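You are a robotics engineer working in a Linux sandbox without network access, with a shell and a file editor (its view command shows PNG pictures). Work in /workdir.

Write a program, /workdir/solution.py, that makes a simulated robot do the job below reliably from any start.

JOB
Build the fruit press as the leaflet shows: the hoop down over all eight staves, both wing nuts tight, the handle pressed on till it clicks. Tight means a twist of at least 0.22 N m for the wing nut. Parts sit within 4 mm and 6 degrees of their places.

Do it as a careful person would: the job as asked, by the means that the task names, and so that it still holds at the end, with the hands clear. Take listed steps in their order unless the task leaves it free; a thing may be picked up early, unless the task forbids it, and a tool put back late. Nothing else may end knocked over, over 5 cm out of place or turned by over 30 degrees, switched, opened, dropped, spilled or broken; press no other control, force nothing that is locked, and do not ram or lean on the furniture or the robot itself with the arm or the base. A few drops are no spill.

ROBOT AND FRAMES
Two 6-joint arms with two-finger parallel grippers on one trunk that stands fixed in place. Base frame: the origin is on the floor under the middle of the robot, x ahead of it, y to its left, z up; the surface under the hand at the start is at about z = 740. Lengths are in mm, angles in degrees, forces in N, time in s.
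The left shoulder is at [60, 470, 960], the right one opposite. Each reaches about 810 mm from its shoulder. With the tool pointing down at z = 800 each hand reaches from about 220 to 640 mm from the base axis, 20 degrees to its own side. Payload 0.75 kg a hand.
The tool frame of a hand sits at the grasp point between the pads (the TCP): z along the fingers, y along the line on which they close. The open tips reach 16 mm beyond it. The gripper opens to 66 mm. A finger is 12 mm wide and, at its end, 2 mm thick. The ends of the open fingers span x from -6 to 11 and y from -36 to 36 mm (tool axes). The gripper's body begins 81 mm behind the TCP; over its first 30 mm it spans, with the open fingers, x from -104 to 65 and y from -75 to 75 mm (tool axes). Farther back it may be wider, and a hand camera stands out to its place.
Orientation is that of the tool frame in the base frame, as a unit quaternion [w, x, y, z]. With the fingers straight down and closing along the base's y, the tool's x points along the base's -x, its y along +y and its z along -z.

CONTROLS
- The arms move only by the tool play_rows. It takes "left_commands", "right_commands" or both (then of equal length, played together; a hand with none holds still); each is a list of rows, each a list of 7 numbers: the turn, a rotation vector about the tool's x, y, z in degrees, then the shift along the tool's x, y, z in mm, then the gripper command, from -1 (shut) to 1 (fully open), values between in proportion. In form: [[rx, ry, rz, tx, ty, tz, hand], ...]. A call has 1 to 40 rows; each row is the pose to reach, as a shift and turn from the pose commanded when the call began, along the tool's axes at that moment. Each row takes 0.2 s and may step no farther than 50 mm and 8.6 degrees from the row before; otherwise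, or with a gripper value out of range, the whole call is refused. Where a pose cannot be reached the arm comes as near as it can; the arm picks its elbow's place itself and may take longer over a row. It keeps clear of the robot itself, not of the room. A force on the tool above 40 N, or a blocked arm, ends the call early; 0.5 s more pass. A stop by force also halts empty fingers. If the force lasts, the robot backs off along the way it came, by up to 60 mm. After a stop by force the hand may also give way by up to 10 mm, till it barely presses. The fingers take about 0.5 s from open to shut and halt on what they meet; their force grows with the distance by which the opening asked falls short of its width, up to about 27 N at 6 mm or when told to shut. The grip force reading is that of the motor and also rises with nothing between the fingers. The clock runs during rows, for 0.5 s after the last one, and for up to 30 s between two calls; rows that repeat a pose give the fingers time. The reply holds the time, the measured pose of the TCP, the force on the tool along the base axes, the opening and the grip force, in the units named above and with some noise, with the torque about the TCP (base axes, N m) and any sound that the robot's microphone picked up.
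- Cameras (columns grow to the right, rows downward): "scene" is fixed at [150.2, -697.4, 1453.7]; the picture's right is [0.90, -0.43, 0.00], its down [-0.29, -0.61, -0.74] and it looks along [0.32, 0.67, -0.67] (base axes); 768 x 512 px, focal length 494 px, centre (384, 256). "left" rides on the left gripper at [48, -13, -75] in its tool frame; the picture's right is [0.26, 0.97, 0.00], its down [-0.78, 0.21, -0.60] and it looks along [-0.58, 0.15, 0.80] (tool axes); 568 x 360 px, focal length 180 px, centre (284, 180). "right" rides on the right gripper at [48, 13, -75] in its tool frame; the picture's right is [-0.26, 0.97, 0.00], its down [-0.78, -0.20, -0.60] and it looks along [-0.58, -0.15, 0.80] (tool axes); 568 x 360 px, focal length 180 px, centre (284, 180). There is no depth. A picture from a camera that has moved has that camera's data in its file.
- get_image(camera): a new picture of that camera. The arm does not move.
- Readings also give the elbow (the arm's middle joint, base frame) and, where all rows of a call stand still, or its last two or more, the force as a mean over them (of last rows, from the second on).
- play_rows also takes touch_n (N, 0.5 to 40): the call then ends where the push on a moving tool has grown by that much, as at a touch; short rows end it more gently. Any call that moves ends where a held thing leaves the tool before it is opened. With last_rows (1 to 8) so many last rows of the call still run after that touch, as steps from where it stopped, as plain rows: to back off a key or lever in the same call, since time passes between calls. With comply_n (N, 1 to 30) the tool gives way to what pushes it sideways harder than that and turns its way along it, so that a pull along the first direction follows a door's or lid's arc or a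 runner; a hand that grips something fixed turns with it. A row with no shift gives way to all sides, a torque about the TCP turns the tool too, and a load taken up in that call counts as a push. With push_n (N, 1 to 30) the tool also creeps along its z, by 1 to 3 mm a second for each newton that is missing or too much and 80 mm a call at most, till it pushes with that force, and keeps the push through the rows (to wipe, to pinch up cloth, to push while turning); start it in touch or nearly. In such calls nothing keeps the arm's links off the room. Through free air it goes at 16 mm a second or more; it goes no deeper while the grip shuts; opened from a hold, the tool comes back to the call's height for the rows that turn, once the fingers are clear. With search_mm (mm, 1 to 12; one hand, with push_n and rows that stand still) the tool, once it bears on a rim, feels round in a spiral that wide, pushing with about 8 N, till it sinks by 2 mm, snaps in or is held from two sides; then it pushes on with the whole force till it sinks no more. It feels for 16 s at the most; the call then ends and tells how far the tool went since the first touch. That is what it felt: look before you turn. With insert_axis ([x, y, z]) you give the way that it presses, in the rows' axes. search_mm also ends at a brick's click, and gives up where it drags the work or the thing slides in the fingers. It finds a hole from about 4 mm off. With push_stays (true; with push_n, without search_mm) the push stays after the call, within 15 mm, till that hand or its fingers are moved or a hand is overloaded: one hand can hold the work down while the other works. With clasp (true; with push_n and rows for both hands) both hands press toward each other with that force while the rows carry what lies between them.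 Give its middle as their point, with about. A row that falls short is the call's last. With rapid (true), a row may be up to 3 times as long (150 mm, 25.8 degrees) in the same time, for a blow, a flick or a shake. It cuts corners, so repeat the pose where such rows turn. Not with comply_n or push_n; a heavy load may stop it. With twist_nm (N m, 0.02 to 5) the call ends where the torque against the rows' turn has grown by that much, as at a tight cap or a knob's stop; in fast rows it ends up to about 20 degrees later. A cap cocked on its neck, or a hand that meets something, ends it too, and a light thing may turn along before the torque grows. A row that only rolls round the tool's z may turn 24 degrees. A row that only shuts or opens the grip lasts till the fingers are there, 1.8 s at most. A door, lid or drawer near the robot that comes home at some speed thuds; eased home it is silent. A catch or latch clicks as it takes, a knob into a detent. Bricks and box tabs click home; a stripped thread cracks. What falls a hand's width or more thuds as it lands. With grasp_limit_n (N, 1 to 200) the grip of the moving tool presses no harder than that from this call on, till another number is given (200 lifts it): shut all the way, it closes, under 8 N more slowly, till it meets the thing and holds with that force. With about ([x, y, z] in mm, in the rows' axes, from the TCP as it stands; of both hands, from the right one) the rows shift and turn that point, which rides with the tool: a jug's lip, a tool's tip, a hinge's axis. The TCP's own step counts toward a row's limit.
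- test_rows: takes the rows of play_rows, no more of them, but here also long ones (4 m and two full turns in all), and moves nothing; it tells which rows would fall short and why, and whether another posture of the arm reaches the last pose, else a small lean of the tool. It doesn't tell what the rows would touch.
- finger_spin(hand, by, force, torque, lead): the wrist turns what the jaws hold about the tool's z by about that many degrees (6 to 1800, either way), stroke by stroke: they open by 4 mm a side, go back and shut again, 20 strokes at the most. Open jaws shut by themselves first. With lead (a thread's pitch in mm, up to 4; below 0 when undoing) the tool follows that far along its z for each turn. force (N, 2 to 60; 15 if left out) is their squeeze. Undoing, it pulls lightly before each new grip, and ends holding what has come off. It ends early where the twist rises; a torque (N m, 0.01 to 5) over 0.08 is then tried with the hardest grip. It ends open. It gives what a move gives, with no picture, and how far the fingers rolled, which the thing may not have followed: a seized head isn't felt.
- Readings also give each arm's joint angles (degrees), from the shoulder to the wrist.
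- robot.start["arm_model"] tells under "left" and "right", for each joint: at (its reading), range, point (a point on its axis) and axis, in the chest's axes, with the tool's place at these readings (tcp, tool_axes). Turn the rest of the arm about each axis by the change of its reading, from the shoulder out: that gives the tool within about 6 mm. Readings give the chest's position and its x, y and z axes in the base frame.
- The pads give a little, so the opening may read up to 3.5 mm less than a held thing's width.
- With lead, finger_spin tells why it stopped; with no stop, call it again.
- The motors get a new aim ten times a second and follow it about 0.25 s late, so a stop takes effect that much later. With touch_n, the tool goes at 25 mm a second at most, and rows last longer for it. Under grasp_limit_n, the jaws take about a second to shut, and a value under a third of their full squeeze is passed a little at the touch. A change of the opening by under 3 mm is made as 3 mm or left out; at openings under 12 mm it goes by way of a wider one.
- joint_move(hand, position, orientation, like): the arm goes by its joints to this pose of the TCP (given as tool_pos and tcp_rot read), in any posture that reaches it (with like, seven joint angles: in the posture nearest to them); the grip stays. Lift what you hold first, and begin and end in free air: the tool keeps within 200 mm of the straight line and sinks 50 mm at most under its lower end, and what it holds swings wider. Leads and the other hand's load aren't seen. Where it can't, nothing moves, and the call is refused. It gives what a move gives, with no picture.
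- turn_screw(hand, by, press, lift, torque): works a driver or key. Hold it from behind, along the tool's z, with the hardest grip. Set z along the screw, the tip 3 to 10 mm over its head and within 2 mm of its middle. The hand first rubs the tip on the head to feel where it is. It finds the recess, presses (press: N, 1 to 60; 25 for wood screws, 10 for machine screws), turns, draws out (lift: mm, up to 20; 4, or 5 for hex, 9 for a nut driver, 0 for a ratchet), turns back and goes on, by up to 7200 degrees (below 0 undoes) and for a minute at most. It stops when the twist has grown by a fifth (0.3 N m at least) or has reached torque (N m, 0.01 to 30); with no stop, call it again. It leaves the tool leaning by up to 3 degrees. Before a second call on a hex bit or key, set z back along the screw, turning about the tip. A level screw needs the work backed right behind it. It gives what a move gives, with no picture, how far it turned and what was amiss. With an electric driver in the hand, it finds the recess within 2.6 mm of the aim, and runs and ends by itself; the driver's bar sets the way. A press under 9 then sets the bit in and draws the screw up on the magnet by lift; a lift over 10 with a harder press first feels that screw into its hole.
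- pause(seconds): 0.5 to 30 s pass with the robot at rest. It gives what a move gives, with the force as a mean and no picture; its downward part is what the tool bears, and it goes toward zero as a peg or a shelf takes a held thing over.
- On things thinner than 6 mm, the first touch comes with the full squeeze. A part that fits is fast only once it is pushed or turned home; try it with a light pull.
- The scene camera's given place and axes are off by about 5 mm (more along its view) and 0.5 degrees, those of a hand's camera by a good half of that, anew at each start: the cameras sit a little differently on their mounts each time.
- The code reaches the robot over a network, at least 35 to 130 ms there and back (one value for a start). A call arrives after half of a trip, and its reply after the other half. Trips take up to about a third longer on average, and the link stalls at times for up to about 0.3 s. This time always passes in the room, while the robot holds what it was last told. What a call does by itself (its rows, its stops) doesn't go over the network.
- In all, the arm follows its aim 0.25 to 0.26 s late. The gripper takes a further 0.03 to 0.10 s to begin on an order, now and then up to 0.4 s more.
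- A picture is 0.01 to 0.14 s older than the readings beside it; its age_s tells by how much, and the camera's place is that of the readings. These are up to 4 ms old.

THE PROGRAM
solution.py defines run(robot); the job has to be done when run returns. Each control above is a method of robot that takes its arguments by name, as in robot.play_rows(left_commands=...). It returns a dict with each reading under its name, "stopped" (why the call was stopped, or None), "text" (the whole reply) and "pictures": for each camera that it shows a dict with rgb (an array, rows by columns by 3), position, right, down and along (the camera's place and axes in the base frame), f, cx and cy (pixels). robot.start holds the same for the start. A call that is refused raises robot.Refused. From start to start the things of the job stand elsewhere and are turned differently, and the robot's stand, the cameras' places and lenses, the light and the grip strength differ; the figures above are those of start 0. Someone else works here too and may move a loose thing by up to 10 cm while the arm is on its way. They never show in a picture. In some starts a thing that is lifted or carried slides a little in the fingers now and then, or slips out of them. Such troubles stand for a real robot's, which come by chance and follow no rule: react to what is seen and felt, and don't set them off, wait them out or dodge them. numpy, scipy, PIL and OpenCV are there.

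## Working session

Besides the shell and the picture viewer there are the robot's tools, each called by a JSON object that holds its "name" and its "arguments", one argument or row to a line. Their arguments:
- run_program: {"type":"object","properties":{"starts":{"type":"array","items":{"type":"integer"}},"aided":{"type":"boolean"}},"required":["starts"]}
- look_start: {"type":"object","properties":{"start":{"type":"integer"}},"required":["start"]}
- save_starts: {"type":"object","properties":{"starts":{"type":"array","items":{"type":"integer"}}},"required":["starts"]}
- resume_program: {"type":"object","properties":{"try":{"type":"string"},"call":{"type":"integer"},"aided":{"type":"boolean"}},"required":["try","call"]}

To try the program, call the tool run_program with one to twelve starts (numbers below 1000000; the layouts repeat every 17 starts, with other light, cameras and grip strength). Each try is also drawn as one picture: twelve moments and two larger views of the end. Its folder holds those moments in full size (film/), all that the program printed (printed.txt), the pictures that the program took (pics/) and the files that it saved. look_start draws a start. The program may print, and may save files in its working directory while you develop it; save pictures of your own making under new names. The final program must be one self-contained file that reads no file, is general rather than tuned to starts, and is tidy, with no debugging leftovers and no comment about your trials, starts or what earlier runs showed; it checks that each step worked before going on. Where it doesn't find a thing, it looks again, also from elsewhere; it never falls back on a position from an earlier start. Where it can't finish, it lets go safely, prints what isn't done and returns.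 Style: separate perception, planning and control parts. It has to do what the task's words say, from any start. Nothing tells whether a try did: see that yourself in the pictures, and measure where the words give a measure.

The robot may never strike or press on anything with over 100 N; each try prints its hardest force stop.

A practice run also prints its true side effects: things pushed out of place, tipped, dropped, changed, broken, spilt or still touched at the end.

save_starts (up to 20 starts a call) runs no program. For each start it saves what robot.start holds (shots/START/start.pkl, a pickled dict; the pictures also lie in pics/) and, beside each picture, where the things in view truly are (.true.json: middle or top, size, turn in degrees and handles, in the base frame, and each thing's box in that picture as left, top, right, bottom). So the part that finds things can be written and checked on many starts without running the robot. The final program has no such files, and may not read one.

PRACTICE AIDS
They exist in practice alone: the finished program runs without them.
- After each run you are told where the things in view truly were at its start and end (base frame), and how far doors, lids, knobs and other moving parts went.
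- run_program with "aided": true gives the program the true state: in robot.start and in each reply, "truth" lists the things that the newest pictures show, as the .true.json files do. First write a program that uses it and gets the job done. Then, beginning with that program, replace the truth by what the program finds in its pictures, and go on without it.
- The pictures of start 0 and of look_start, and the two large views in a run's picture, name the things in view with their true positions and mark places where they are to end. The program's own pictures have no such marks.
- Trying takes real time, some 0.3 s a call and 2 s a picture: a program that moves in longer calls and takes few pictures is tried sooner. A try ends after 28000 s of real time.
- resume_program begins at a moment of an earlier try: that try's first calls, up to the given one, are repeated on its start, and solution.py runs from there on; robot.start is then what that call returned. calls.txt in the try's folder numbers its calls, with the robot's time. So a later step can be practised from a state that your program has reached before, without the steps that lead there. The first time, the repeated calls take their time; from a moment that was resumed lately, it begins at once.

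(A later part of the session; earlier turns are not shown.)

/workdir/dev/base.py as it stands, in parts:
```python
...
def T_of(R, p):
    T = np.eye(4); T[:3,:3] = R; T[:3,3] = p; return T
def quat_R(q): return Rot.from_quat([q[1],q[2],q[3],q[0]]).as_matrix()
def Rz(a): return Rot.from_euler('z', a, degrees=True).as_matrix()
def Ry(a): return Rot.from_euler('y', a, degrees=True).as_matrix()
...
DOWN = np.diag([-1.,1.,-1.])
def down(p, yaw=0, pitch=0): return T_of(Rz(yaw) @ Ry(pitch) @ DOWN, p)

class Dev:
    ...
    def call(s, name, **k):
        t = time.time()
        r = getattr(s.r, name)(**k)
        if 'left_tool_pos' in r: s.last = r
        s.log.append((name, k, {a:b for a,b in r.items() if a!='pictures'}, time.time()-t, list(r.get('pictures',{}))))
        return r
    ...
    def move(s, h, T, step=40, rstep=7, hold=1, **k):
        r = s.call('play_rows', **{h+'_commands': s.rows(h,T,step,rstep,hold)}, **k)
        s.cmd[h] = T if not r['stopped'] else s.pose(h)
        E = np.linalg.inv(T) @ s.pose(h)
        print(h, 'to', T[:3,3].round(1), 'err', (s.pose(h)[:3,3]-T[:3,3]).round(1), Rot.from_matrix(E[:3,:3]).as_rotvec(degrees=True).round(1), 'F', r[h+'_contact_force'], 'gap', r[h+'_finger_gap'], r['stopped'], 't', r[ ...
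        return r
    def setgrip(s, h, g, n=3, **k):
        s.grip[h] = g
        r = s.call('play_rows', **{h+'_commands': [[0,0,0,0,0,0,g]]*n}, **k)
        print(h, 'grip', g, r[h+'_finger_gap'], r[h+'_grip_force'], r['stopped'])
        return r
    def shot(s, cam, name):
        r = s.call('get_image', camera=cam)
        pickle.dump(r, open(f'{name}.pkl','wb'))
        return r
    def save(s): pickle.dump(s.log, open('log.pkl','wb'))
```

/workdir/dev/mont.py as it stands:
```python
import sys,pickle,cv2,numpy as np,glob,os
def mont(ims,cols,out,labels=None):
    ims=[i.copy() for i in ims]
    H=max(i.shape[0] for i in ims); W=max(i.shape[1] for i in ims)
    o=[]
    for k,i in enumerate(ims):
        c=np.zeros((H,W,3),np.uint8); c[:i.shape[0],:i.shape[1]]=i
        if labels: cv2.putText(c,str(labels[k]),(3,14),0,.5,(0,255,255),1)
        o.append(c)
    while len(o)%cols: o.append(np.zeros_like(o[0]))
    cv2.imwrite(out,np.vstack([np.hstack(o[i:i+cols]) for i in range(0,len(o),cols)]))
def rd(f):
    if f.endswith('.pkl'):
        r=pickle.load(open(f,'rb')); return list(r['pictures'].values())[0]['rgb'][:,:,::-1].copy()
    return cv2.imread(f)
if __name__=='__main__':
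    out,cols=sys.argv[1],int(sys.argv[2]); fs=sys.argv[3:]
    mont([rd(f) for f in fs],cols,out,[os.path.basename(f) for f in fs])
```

View /workdir/v/a.png

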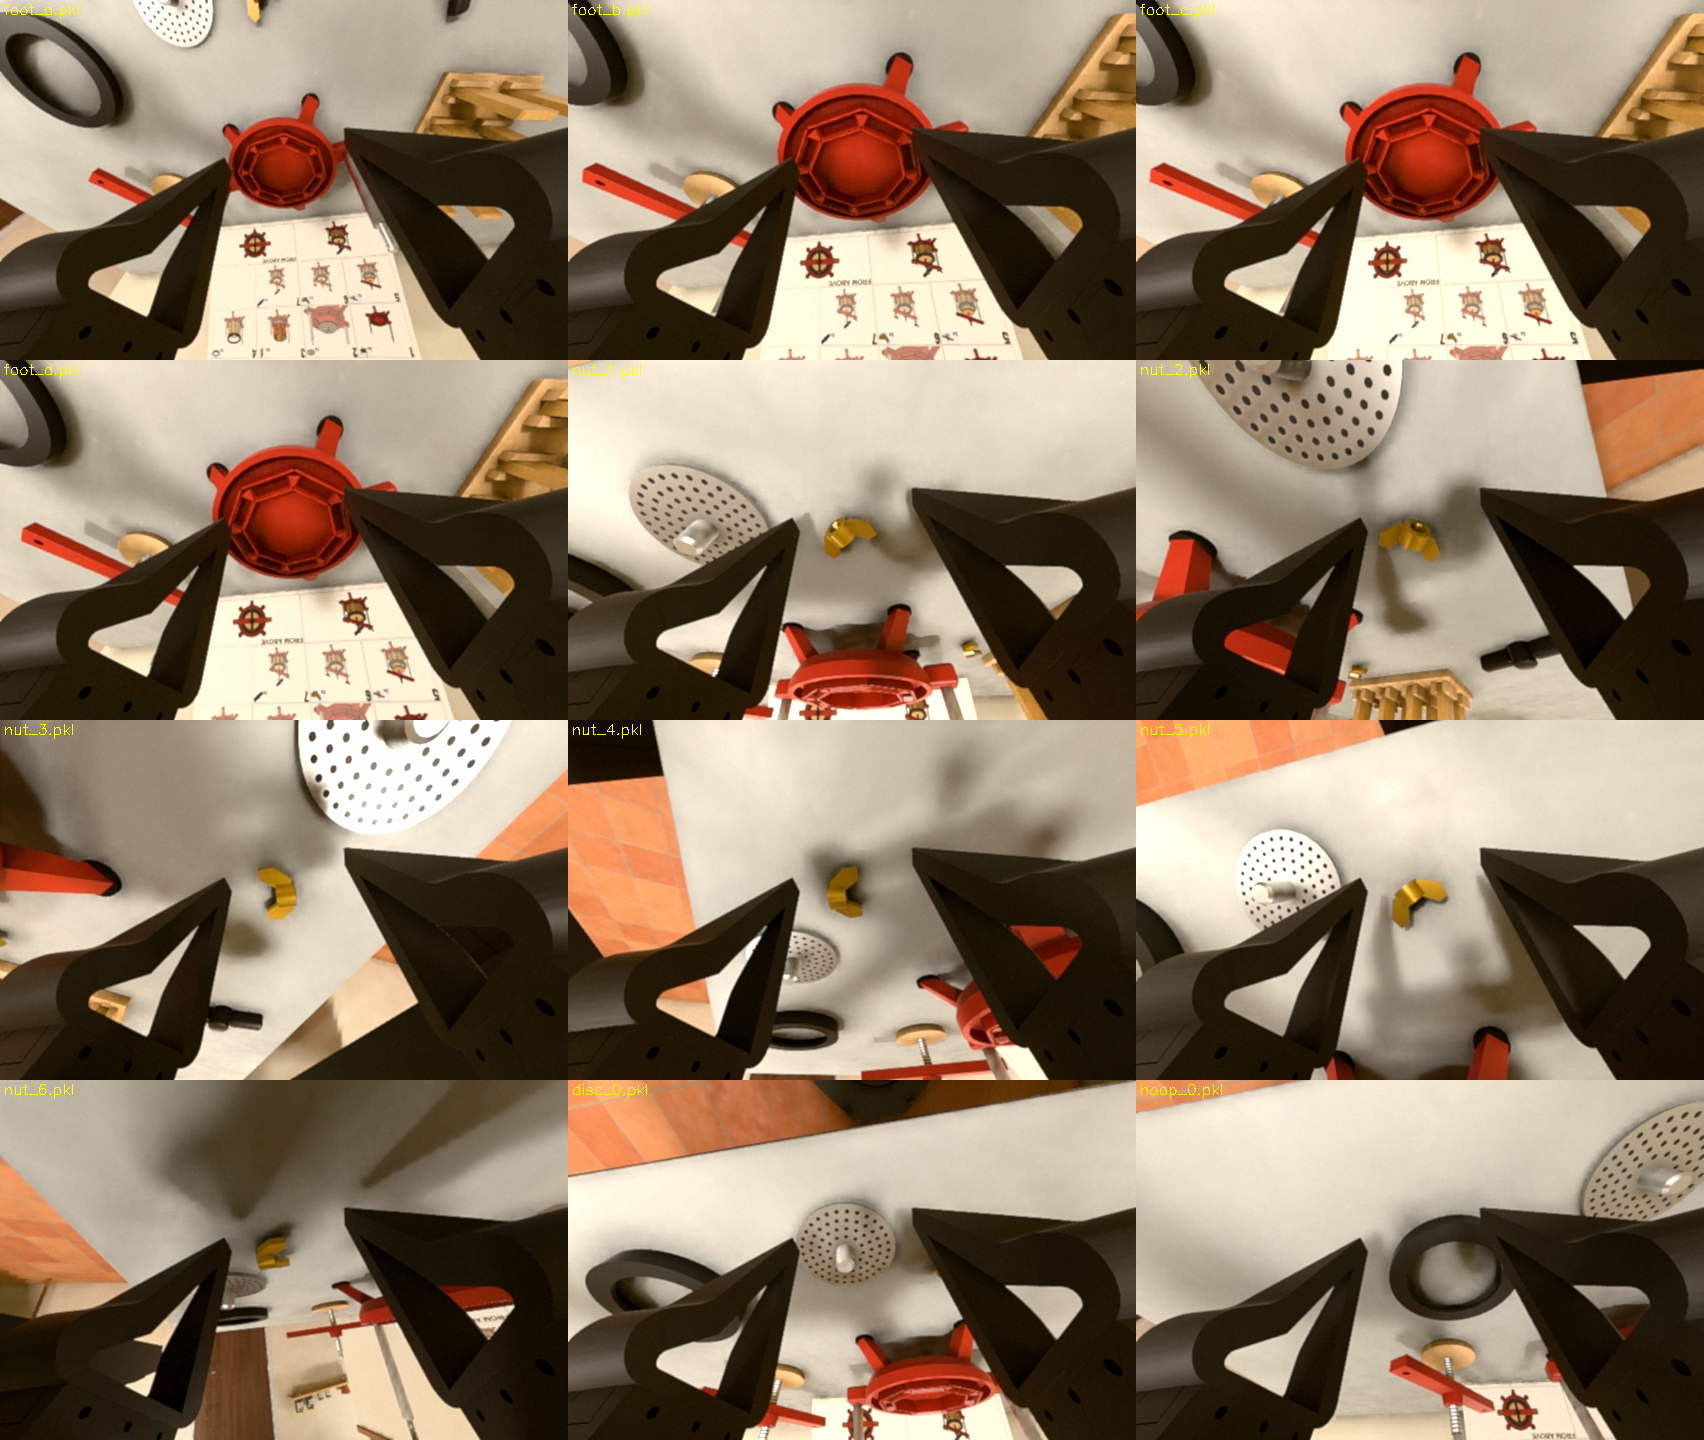

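View /workdir/v/b.png

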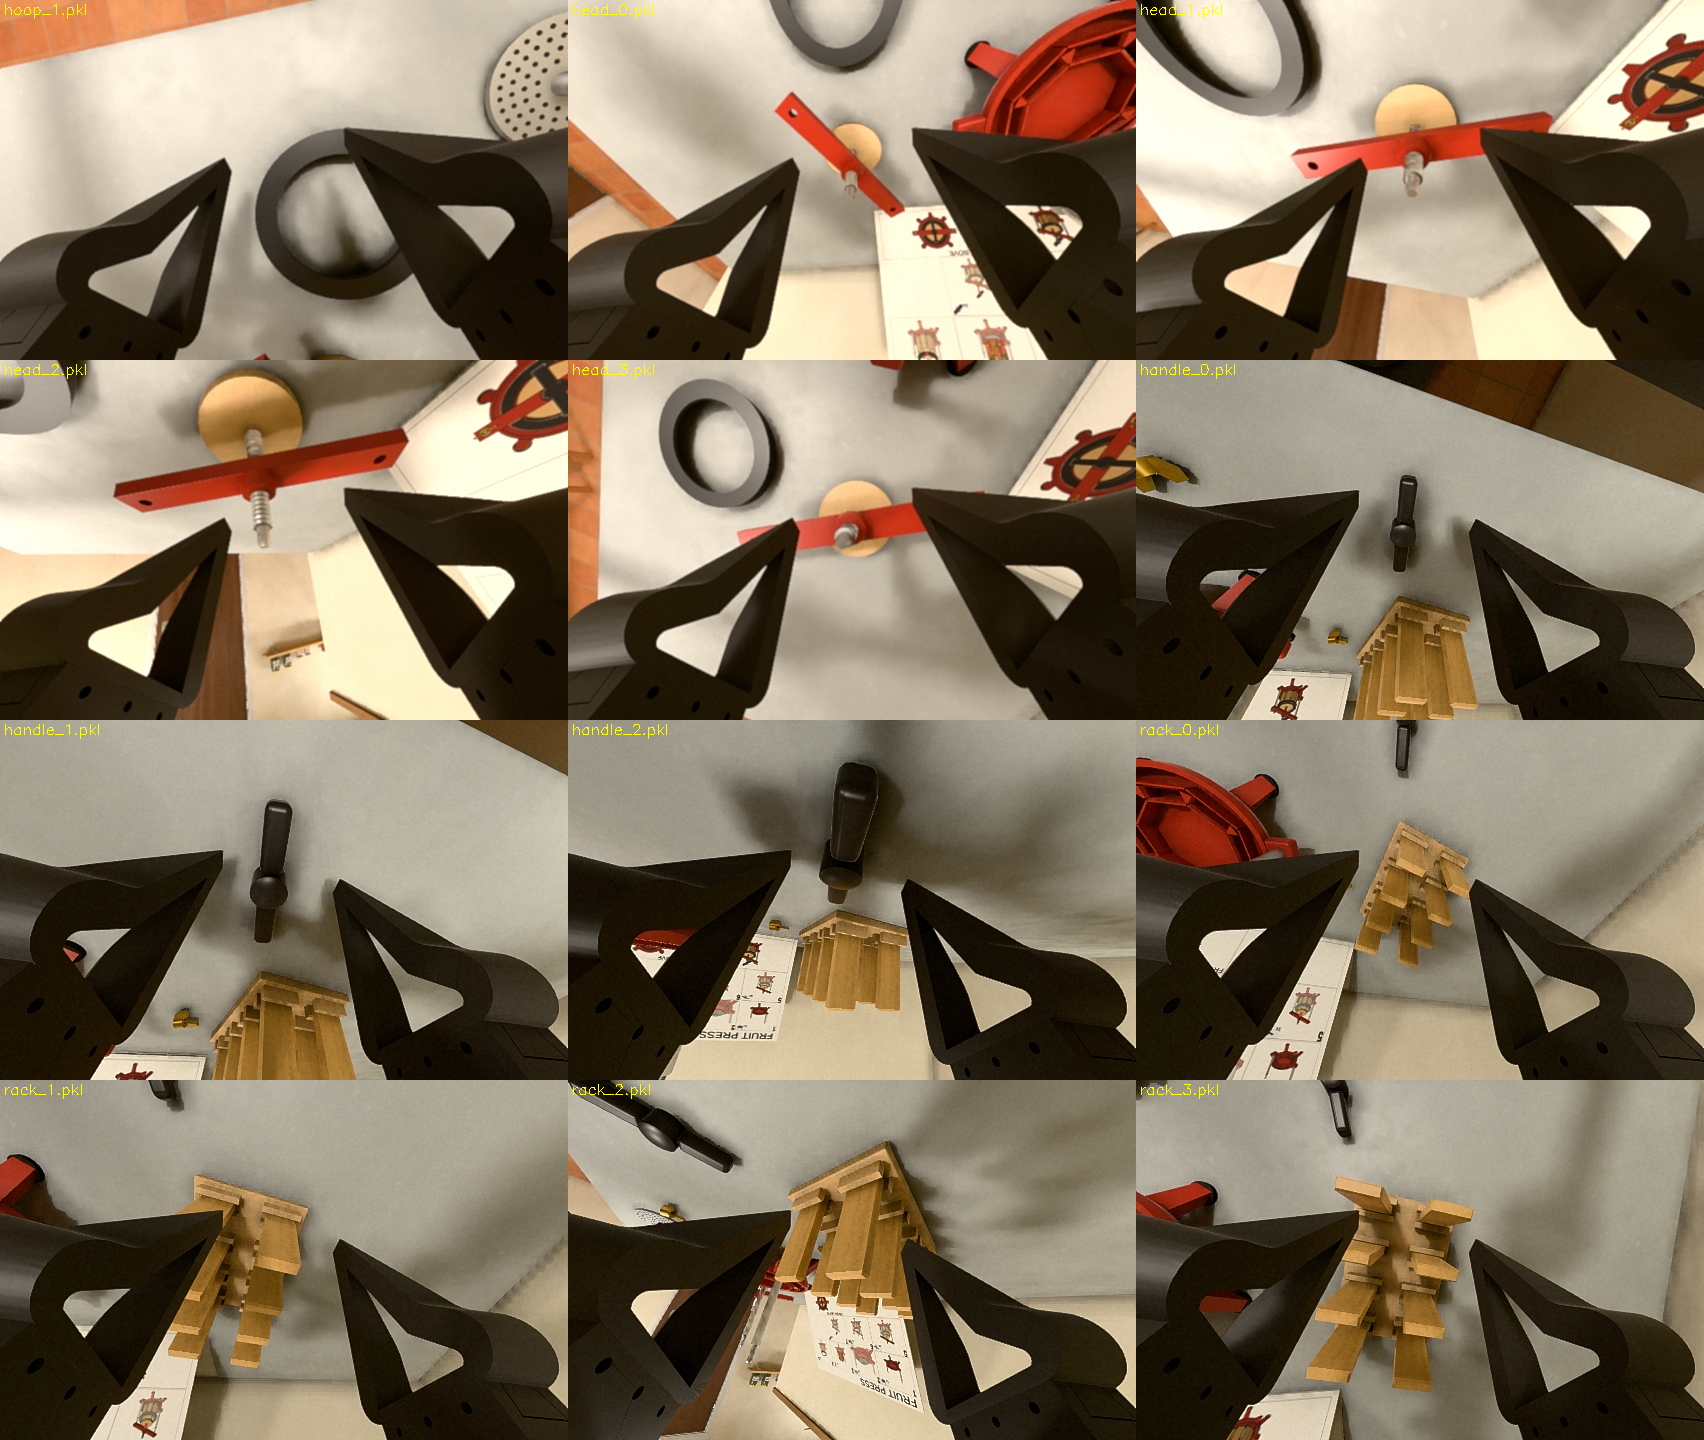

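```bash
cd /workdir && cat >> dev/base.py <<'EOF'

SH = {'left': np.array([60.,470,960]), 'right': np.array([60.,-470,960])}
L1, L2, L3, BEND = 305.85, 300., 199.8, 11.227
LIM = np.array([[-175,175],[-104,70],[2,178],[-175,175],[-105,126],[-175,175.]])
def fk(h, q):
    s = -1 if h=='left' else 1
    R = Rz(s*q[0]); p = SH[h] + R @ Ry(q[1]+BEND) @ [0,0,L1]
    R = R @ Ry(q[1]+q[2]); p = p + R @ [0,0,L2]
    R = R @ Rz(s*q[3]) @ Ry(q[4]) @ Rz(s*q[5])
    return T_of(R, p + R[:,2]*L3)
def ik(h, T):
    s = -1 if h=='left' else 1
    w = T[:3,3] - T[:3,2]*L3 - SH[h]; d = np.linalg.norm(w)
    c = (d*d-L1*L1-L2*L2)/(2*L1*L2)
    if abs(c)>1: return None
    b = np.arccos(c); az = np.degrees(np.arctan2(w[1],w[0]))
    up = np.degrees(np.arctan2(np.hypot(w[0],w[1]),w[2]) - np.arctan2(L2*np.sin(b),L1+L2*np.cos(b)))
    q1 = up-BEND; q2 = np.degrees(b)+BEND
    M = (Rz(az)@Ry(q1+q2)).T @ T[:3,:3]
    a = Rot.from_matrix(M).as_euler('ZYZ',degrees=True)
    return np.array([s*az,q1,q2,s*a[0],a[1],s*a[2]])
def wrist_dist(h,T): return np.linalg.norm(T[:3,3]-T[:3,2]*L3-SH[h])
def radial(h, p, tilt, roll=0):
    v = np.array(p,float)-SH[h]; az = np.degrees(np.arctan2(v[1],v[0]))
    return T_of(Rz(az) @ Ry(-tilt) @ DOWN @ Rz(roll), p)
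def cam_look(h, target, dist, tilt, roll=0):
    R = radial(h,target,tilt,roll)[:3,:3]
    al = np.array([-0.58, -0.15 if h=='right' else .15, .8])
    return T_of(R, np.array(target,float) - R @ al * dist)
EOF
cat > /tmp/t.py <<'EOF'
import sys; sys.path.insert(0,'/workdir/dev')
from base import *
import json
L=pickle.load(open('/workdir/runs/003_start0/log.pkl','rb'))
E=[]
for l in L[::2]:
    r=l[2]
    for h in SH:
        q=np.delete(r[h+'_joint angles'],2); T=fk(h,q); M=T_of(quat_R(r[h+'_tcp_rot']),r[h+'_tool_pos'])
        D=np.linalg.inv(M)@T
        E.append(np.r_[D[:3,3],Rot.from_matrix(D[:3,:3]).as_rotvec(degrees=True),np.abs(ik(h,M)-q).max() if ik(h,M) is not None else 9])
print(np.mean(E,0).round(2),np.std(E,0).round(2))
for s in range(17):
    T={}
    for c in ['scene','left','right']:
        for t in json.load(open(f'/workdir/shots/{s}/pics/000_{c}.true.json'))['things']: T[(t['name'],tuple(t['centre']))]=t
    o=[]
    for nm in ['press foot','strainer disc','hoop','press head','wing nut','press handle','stave']:
        ds=[[int(np.linalg.norm((np.array(k[1])-SH[h])[:2])) for h in SH] for k in T if k[0]==nm]
        if nm=='stave': ds=[np.min(ds,0).tolist(),np.max(ds,0).tolist()]
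        o.append(nm.split()[-1]+' '+' '.join(f'{a}/{b}' for a,b in ds))
    print(s,' | '.join(o))
EOF
python3 /tmp/t.py
```

```text
Traceback (most recent call last):
  File "/tmp/t.py", line 9, in <module>
    q=np.delete(r[h+'_joint angles'],2); T=fk(h,q); M=T_of(quat_R(r[h+'_tcp_rot']),r[h+'_tool_pos'])
                ~^^^^^^^^^^^^^^^^^^^
KeyError: 'left_joint angles'
```

```bash
cd /workdir && sed -i 's/for l in L\[::2\]:/for l in [l for l in L if l[0]=="play_rows"]:/' /tmp/t.py && python3 /tmp/t.py; python3 -c "
import pickle
L=pickle.load(open('/workdir/runs/003_start0/log.pkl','rb'))
print(L[3][2]['text'], list(L[3][2]))"
```

```text
[ 0.08 -0.04  0.1  -0.01  0.06 -0.01  0.15] [0.22 0.2  0.28 0.05 0.07 0.08 0.18]
0 foot 701/643 | disc 641/422 | hoop 838/322 | head 916/540 | nut 561/517 611/773 | handle 394/704 | stave 462/805 622/924
1 foot 611/598 | disc 764/708 | hoop 827/313 | head 896/464 | nut 642/407 729/435 | handle 453/984 | stave 389/758 555/887
2 foot 635/576 | disc 859/301 | hoop 1039/346 | head 954/572 | nut 495/925 677/392 | handle 361/815 | stave 405/675 567/809
3 foot 620/608 | disc 586/451 | hoop 831/304 | head 966/584 | nut 804/468 476/568 | handle 578/870 | stave 348/684 510/809
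4 foot 647/633 | disc 726/367 | hoop 929/293 | head 901/532 | nut 482/720 389/765 | handle 705/842 | stave 431/800 596/936
5 foot 808/659 | disc 766/392 | hoop 962/329 | head 1010/569 | nut 420/642 600/483 | handle 667/924 | stave 481/690 647/822
6 foot 705/629 | disc 561/497 | hoop 879/301 | head 1060/530 | nut 746/390 389/681 | handle 585/974 | stave 418/679 580/814
7 foot 683/598 | disc 816/401 | hoop 995/359 | head 993/579 | nut 491/702 870/718 | handle 391/778 | stave 481/767 646/914
8 foot 662/550 | disc 776/313 | hoop 930/247 | head 1010/476 | nut 670/370 572/453 | handle 411/689 | stave 476/704 642/829
9 foot 678/603 | disc 764/365 | hoop 960/331 | head 964/590 | nut 483/582 668/439 | handle 548/896 | stave 477/711 640/856
10 foot 663/606 | disc 672/387 | hoop 847/313 | head 969/558 | nut 543/488 354/911 | handle 296/809 | stave 464/743 611/907
11 foot 688/660 | disc 672/395 | hoop 892/309 | head 981/485 | nut 497/579 304/786 | handle 507/944 | stave 411/732 574/874
12 foot 753/653 | disc 684/478 | hoop 969/325 | head 1042/564 | nut 454/670 597/549 | handle 510/926 | stave 485/705 649/847
13 foot 711/669 | disc 766/410 | hoop 914/354 | head 1005/599 | nut 601/458 498/571 | handle 724/975 | stave 445/730 611/859
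14 foot 706/613 | disc 600/469 | hoop 904/265 | head 1001/547 | nut 442/613 706/356 | handle 636/869 | stave 387/719 550/855
15 foot 777/641 | disc 766/398 | hoop 921/285 | head 1030/500 | nut 658/430 556/585 | handle 344/890 | stave 405/674 560/819
16 foot 664/637 | disc 737/356 | hoop 990/315 | head 898/545 | nut 593/481 497/629 | handle 329/879 | stave 461/806 625/939
taken ['stopped', 'text', 'taken', 'truth']
```

```bash
cd /workdir && cat >> dev/base.py <<'EOF'

def go(d, h, T, **k):
    """joint-checked straight move"""
    q = ik(h,T)
    if q is None or wrist_dist(h,T)>603:
        print('UNREACHABLE', h, T[:3,3].round(), wrist_dist(h,T)); return None
    rows = d.rows(h,T)
    t = d.call('test_rows', **{h+'_commands': rows})
    if 'short' in t['text']:
        print('TEST', t['text']); return None
    return d.move(h,T,**k)
EOF
cat > dev/e2.py <<'EOF'
def run(robot):
    d = Dev(robot)
    print(d.call('test_rows', right_commands=[[0,0,0,0,0,10,1]]))
    c = np.array([441,-8.]); a=np.radians(-79); u=np.array([np.cos(a),np.sin(a)])
    pr = c+100*u; pl = c-100*u
    go(d,'left', down([300,400,1050]))
    h='right'
    def look(name,T):
        if go(d,h,T) is not None: d.shot(h,name)
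    go(d,h,radial(h,[350,-150,1030],10))
    look('post_0',cam_look(h,[*pr,945],40,20))
    look('post_1',cam_look(h,[*pr,945],10,35))
    look('leaf_0',radial(h,[640,-120,1000],35))
    look('leaf_1',radial(h,[680,-60,960],50))
    go(d,h,radial(h,[450,-50,1030],35))
    look('foot_0',radial(h,[*c,1010],35,-60))
    look('foot_1',radial(h,[*c,1010],35,-120))
    look('foot_2',radial(h,[*c,1010],35,-170))
    look('foot_3',radial(h,[*c,1010],35,0))
    look('foot_4',radial(h,[410,-20,900],10,-55))
    look('foot_5',radial(h,[410,-10,830],5,-55))
    look('foot_6',radial(h,[430,-10,810],5,-55))
    go(d,h,radial(h,[410,-20,900],10,-55))
    go(d,h,radial(h,[350,-100,1020],10,0))
    look('head_0',cam_look(h,[497,-313,855],15,20,0))
    look('head_1',cam_look(h,[497,-313,855],15,35,-80))
    look('head_2',cam_look(h,[497,-313,860],15,35,-165))
    look('head_3',cam_look(h,[497,-313,860],15,0,0))
    go(d,h,radial(h,[350,-300,950],0,0))
    for g in (1,.6,.2,-.2,-.6,-1):
        d.setgrip(h,g,4); d.shot(h,f'fing_{g}')
    # push test
    go(d,h,radial(h,[300,-50,900],10,0))
    go(d,h,radial(h,[330,-40,785],15,0))
    for i in range(8):
        go(d,h,radial(h,[345+i*6,-35+i*2,785],15,0))
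    d.shot('scene','scene')
    d.save()
EOF
cat dev/base.py dev/e2.py > solution.py
```

```text
(no output)
```

{"name": "run_program", "arguments": {
  "starts": [1],
  "aided": true
}}

```text
start 1: the program ran to its end; ended at 80 s after 88 calls; force stops 2, the hardest at 40 N; side effects: fp foot is still touched; picture: runs/004_start1/film.png
truly, at the start (base frame, mm): press foot middle [441.0, -8.0, 845.0], turned -79.0 degrees; strainer disc middle [626.0, -44.0, 753.0], turned -170.0 degrees; stave middle [401.0, 281.0, 802.0], turned -95.0 degrees; stave middle [451.0, 277.0, 802.0], turned -95.0 degrees; stave middle [501.0, 273.0, 802.0], turned -95.0 degrees; stave middle [551.0, 269.0, 802.0], turned -95.0 degrees; stave middle [395.0, 211.0, 802.0], turned -95.0 degrees; stave middle [445.0, 207.0, 802.0], turned -95.0 degrees; stave middle [495.0, 203.0, 802.0], turned -95.0 degrees; stave middle [545.0, 199.0, 802.0], turned -95.0 degrees; hoop middle [331.0, -312.0, 749.0], turned -159.0 degrees; press head middle [497.0, -313.0, 800.0], turned -92.0 degrees; wing nut middle [287.0, -131.0, 749.0], turned 90.0 degrees; wing nut middle [387.0, -182.0, 749.0], turned 74.0 degrees; press handle middle [509.0, 406.0, 751.0], turned 7.0 degrees; stave rack middle [473.0, 240.0, 753.0], turned -95.0 degrees
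truly, at the end (base frame, mm): press foot middle [451.0, 2.0, 845.0], turned -84.0 degrees; strainer disc middle [626.0, -44.0, 753.0], turned -170.0 degrees; stave middle [401.0, 281.0, 802.0], turned -95.0 degrees; stave middle [451.0, 277.0, 802.0], turned -95.0 degrees; stave middle [501.0, 273.0, 802.0], turned -95.0 degrees; stave middle [551.0, 269.0, 802.0], turned -95.0 degrees; stave middle [395.0, 211.0, 802.0], turned -95.0 degrees; stave middle [445.0, 207.0, 802.0], turned -95.0 degrees; stave middle [495.0, 203.0, 802.0], turned -95.0 degrees; stave middle [545.0, 199.0, 802.0], turned -95.0 degrees; hoop middle [331.0, -312.0, 749.0], turned -159.0 degrees; press head middle [497.0, -313.0, 800.0], turned -92.0 degrees; wing nut middle [287.0, -131.0, 749.0], turned 90.0 degrees; wing nut middle [387.0, -182.0, 749.0], turned 74.0 degrees; press handle middle [509.0, 406.0, 751.0], turned 7.0 degrees; stave rack middle [473.0, 240.0, 753.0], turned -95.0 degrees
 gap 66.0 None t 32.0 []
right to [430. -10. 810.] err [-10.2   4.2   1.1] [-0.9  0.1 -0.6] F [-11.0, -9.0, 3.2] gap 66.0 None t 33.4 []
right to [410. -20. 900.] err [ 3.5 -1.5 -8.5] [-0.7  0.6  0.6] F [7.3, 7.9, -0.3] gap 66.0 None t 35.2 []
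right to [ 350. -100. 1020.] err [ 2.8  1.2 -5.7] [ 0.   0.5 -0.2] F [5.0, 4.9, 1.4] gap 66.0 None t 37.8 []
right to [ 484.7 -315.   863.3] err [-0.2  4.1  4.8] [-0.6 -0.6  0.3] F [0.8, 1.1, 2.9] gap 66.0 None t 40.5 []
right to [ 490.4 -324.1  862.7] err [-1.8  4.8 -5.3] [-0.6 -0.8  0.4] F [4.3, 3.0, -2.1] gap 66.0 None t 44.0 []
right to [ 498.  -317.3  874.3] err [ -5.5  -2.6 -10.8] [-0.1 -1.5  1.5] F [0.2, 0.0, -3.3] gap 66.0 None t 47.8 []
right to [ 488.1 -313.8  872. ] err [-4.4  2.9 -0.8] [-0.6  0.4 -0.7] F [-5.7, -3.0, 0.2] gap 66.0 None t 53.8 []
right to [ 350. -300.  950.] err [ 2.1 -0.2 -1.4] [-0.7 -0.2  0.1] F [5.6, 2.6, -0.2] gap 66.0 None t 55.7 []
right grip 1 66.0 0.0 None
right grip 0.6 53.1 0.0 None
right grip 0.2 39.9 0.0 None
right grip -0.2 26.1 0.0 None
right grip -0.6 12.9 0.1 None
right grip -1 0.0 23.5 None
right to [300. -50. 900.] err [-1.3 -3.5  1.6] [ 0.3 -0.1  0.5] F [-4.5, -4.5, 0.2] gap 0.0 None t 68.6 []
right to [330. -40. 785.] err [-0.5  4.3  6.4] [ 0.1 -0.6 -0.2] F [0.1, 0.4, 1.4] gap 0.0 None t 70.2 []
right to [345. -35. 785.] err [-5.  -1.4  0.5] [-0.1  0.6 -0.5] F [-6.6, -6.4, 2.6] gap 0.0 None t 71.4 []
right to [351. -33. 785.] err [-10.9  -3.2   0.1] [-0.2  1.4 -0.8] F [-12.3, -15.5, 9.1] gap 0.0 None t 72.7 []
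right to [357. -31. 785.] err [-16.7  -5.1   0.1] [-0.5  2.2 -1. ] F [-18.9, -23.9, 14.6] gap 0.0 None t 73.9 []
right to [363. -29. 785.] err [-22.6  -6.4  -0.4] [-0.6  2.8 -1.4] F [1.6, 2.0, 4.1] gap 0.9 stopped in row 2 (right hand): the force on the tool passed its limit at 40 N (the readings are from after the stop); the commanded pose is now the measured one t 75.1 []
right to [369. -27. 785.] err [-27.6  -6.5  -5.5] [-0.7  3.7 -2. ] F [3.1, 4.2, -1.2] gap 1.2 stopped in row 2 (right hand): the force on the tool passed its limit at 40 N (the readings are from after the stop); the commanded pose is now the measured one t 76.5 []
right to [375. -25. 785.] err [-32.7  -4.8  -6.7] [-0.8  4.1 -1.8] F [-20.9, -21.9, 7.5] gap 0.0 None t 77.7 []
right to [381. -23. 785.] err [-36.2  -1.2  -8.2] [-1.4  3.8 -2. ] F [-21.8, -19.8, 4.8] gap 0.0 None t 78.9 []
right to [387. -21. 785.] err [-39.6   1.6  -9.4] [-1.3  3.8 -2.4] F [-21.9, -19.3, 4.1] gap 0.0 None t 80.1 []
```

```bash
cd /workdir/runs/004_start1; head -18 printed.txt | cut -c1-250; python3 ../../dev/mont.py ../../v/a.png 3 post_*.pkl leaf_*.pkl foot_*.pkl head_0.pkl;
```

```text
{'stopped': None, 'text': 'every row is in reach', 'every row is in reach': '', 'truth': [{'name': 'press foot', 'centre': [441.0, -8.0, 845.0], 'size': [228.0, 197.0, 211.0], 'yaw': -79.0, 'tilt': 0, 'foot_top_z': [740.0, 951.0]}, {'name': 'strainer
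left to [ 300.  400. 1050.] err [ 1.3 -1.7 -0.7] [ 0.3 -0.1  0.2] F [3.9, -2.1, 1.9] gap 66.0 None t 1.9 []
right to [ 350. -150. 1030.] err [ 0.3  2.3 -3.2] [-0.1  0.6  0.2] F [4.3, 5.2, 2.8] gap 66.0 None t 4.3 []
right to [ 431.8 -123.8  967.1] err [-4.4 -0.7 -0.2] [-0.2  0.5 -0.5] F [-3.8, -3.5, 0.0] gap 66.0 None t 5.9 []
right to [ 452.2 -111.3  948.2] err [-1.8  2.6 -6. ] [-0.4  0.8  0.4] F [4.6, 5.6, -1.4] gap 66.0 None t 7.7 []
right to [ 640. -120. 1000.] err [-1.9  1.4 -1.5] [-0.5  0.5 -0.2] F [-11.4, -6.5, -3.3] gap 66.0 None t 10.1 []
UNREACHABLE right [680. -60. 960.] 604.0582871618741
right to [ 450.  -50. 1030.] err [ 2.2  0.  -8.6] [ 0.1  1.  -0.1] F [6.5, 5.7, 0.8] gap 66.0 None t 12.6 []
right to [ 441.   -8. 1010.] err [ 0.4 -4.7 -1.1] [-0.2  0.4  0.6] F [-6.1, -6.0, -2.8] gap 66.0 None t 15.4 []
right to [ 441.   -8. 1010.] err [ 0.6 -2.8  0.7] [-0.   0.   0.7] F [-1.0, -2.1, 0.4] gap 66.0 None t 18.4 []
right to [ 441.   -8. 1010.] err [ 1.4 -2.2  1.1] [-0.2  0.1  0.8] F [-0.9, -1.3, 1.0] gap 66.0 None t 21.2 []
right to [ 441.   -8. 1010.] err [ 1.2 -2.4  0.6] [0.3 0.1 0. ] F [-1.4, -2.1, 0.6] gap 66.0 None t 27.4 []
right to [410. -20. 900.] err [ 1.  -2.6  1.7] [-0.2 -0.2  0.9] F [-6.6, -7.5, -0.9] gap 66.0 None t 30.4 []
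right to [410. -10. 830.] err [ 1.2 -2.9  1.4] [-0.1  0.2  0.4] F [-5.0, -8.2, -0.1] gap 66.0 None t 32.0 []
right to [430. -10. 810.] err [-10.2   4.2   1.1] [-0.9  0.1 -0.6] F [-11.0, -9.0, 3.2] gap 66.0 None t 33.4 []
right to [410. -20. 900.] err [ 3.5 -1.5 -8.5] [-0.7  0.6  0.6] F [7.3, 7.9, -0.3] gap 66.0 None t 35.2 []
right to [ 350. -100. 1020.] err [ 2.8  1.2 -5.7] [ 0.   0.5 -0.2] F [5.0, 4.9, 1.4] gap 66.0 None t 37.8 []
right to [ 484.7 -315.   863.3] err [-0.2  4.1  4.8] [-0.6 -0.6  0.3] F [0.8, 1.1, 2.9] gap 66.0 None t 40.5 []
```

View /workdir/v/a.png

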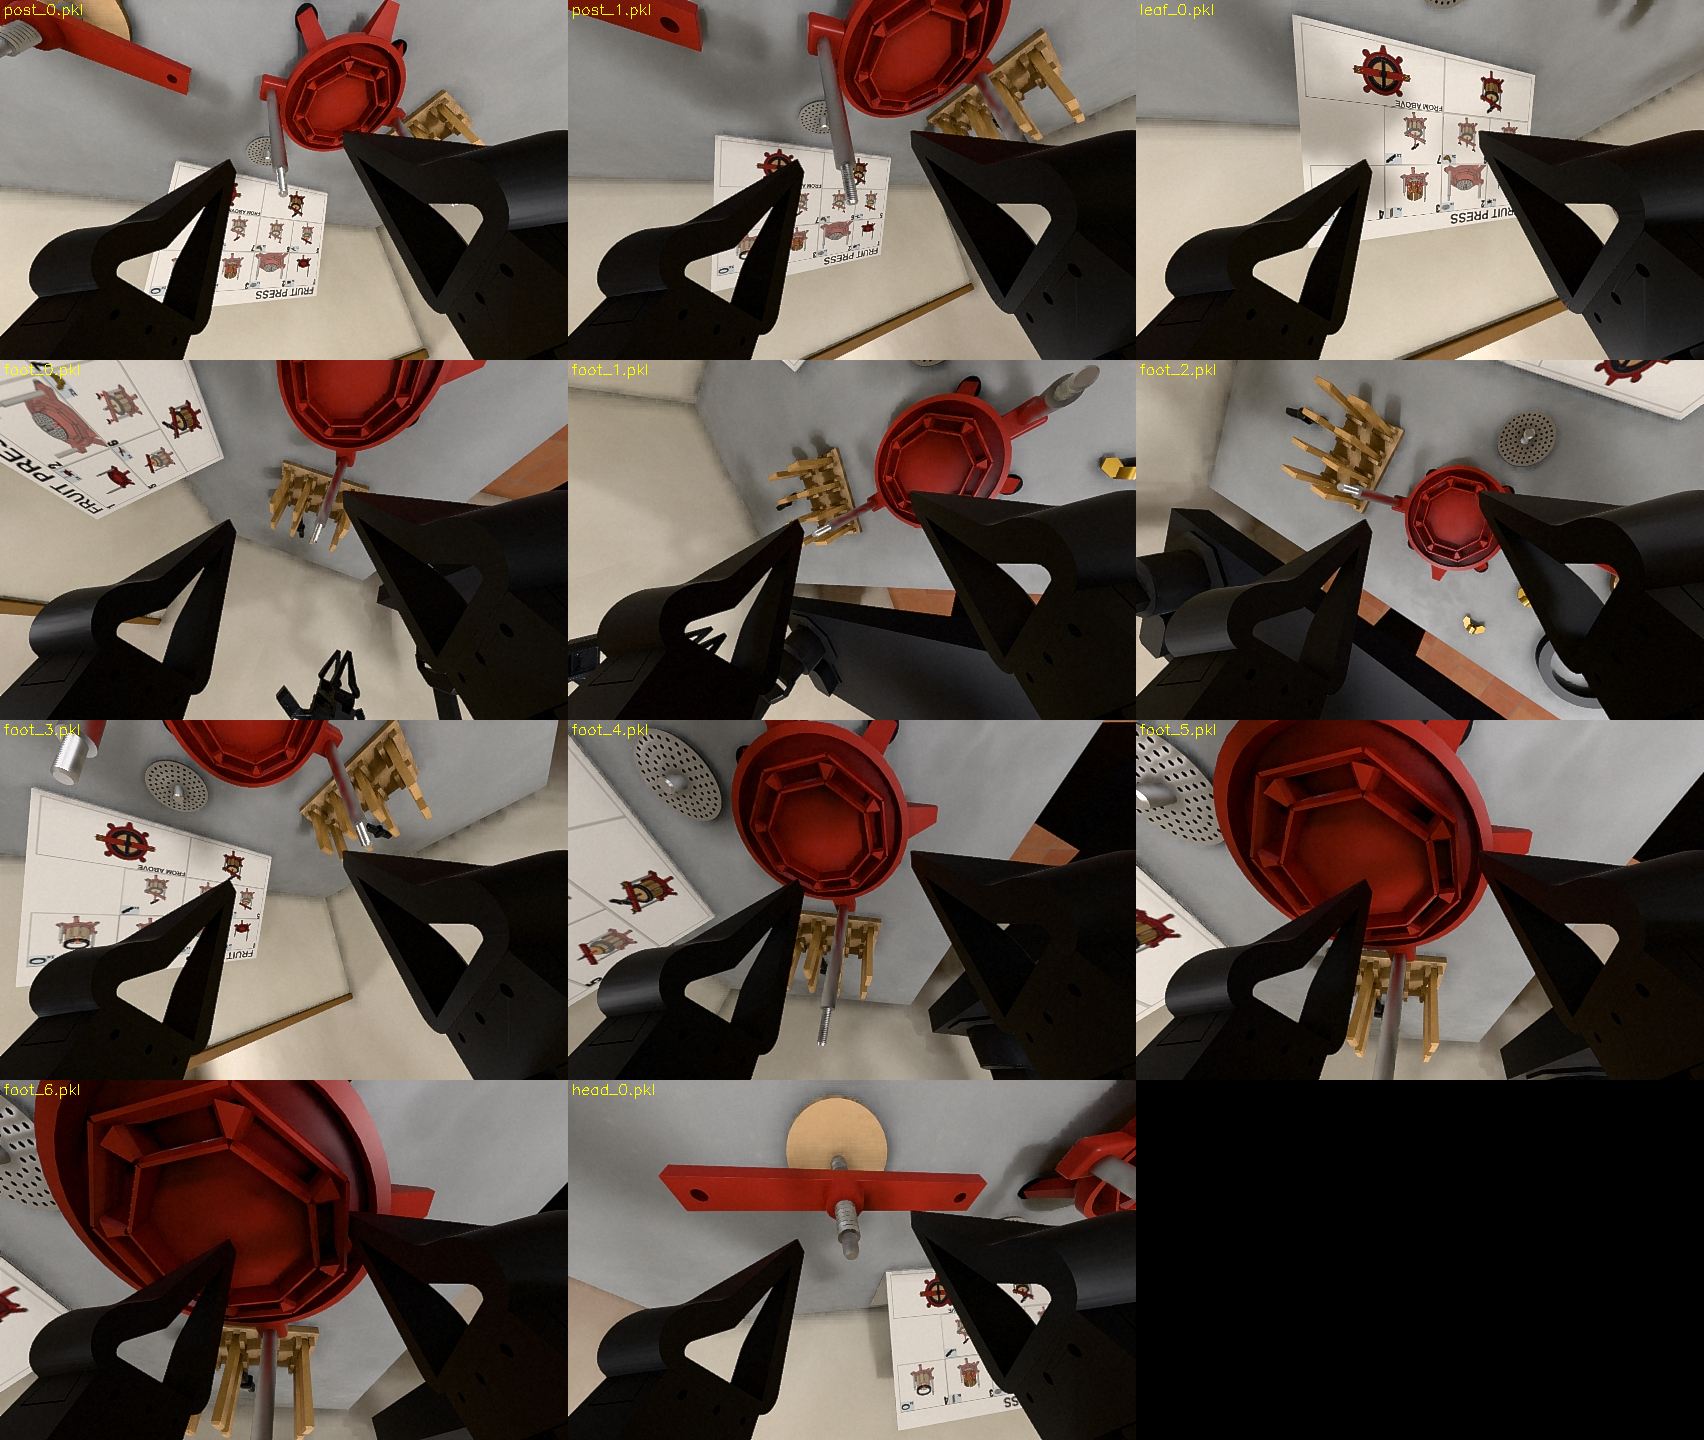

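```bash
cd /workdir && cat > dev/zoom.py <<'EOF'
import sys; sys.path.insert(0,'/workdir/dev')
from mont import *
# zoom.py out cols scale gamma file:x0,y0,x1,y1 ...
out,cols,sc,g=sys.argv[1],int(sys.argv[2]),float(sys.argv[3]),float(sys.argv[4])
ims=[];lb=[]
for a in sys.argv[5:]:
    f,b=a.split(':'); x0,y0,x1,y1=map(int,b.split(','))
    im=rd(f)[y0:y1,x0:x1]
    im=(255*(im/255.)**g).astype(np.uint8)
    ims.append(cv2.resize(im,None,fx=sc,fy=sc,interpolation=cv2.INTER_CUBIC)); lb.append(os.path.basename(a))
mont(ims,cols,out,lb)
EOF
cd runs/004_start1; python3 ../../dev/zoom.py ../../v/a.png 1 3.5 .6 foot_6.pkl:30,0,440,270
python3 ../../dev/zoom.py ../../v/b.png 4 4 .8 head_0.pkl:230,90,330,190 head_1.pkl:230,110,330,210 head_2.pkl:230,110,330,210 head_3.pkl:230,110,330,210 post_1.pkl:230,120,330,220 foot_3.pkl:20,0,120,100 foot_4.pkl:210,240,310,340 leaf_0.pkl:195,25,295,125 leaf_0.pkl:305,50,405,150 foot_0.pkl:130,10,230,110 foot_4.pkl:30,120,130,220 foot_3.pkl:20,170,120,270
```

```text
(no output)
```

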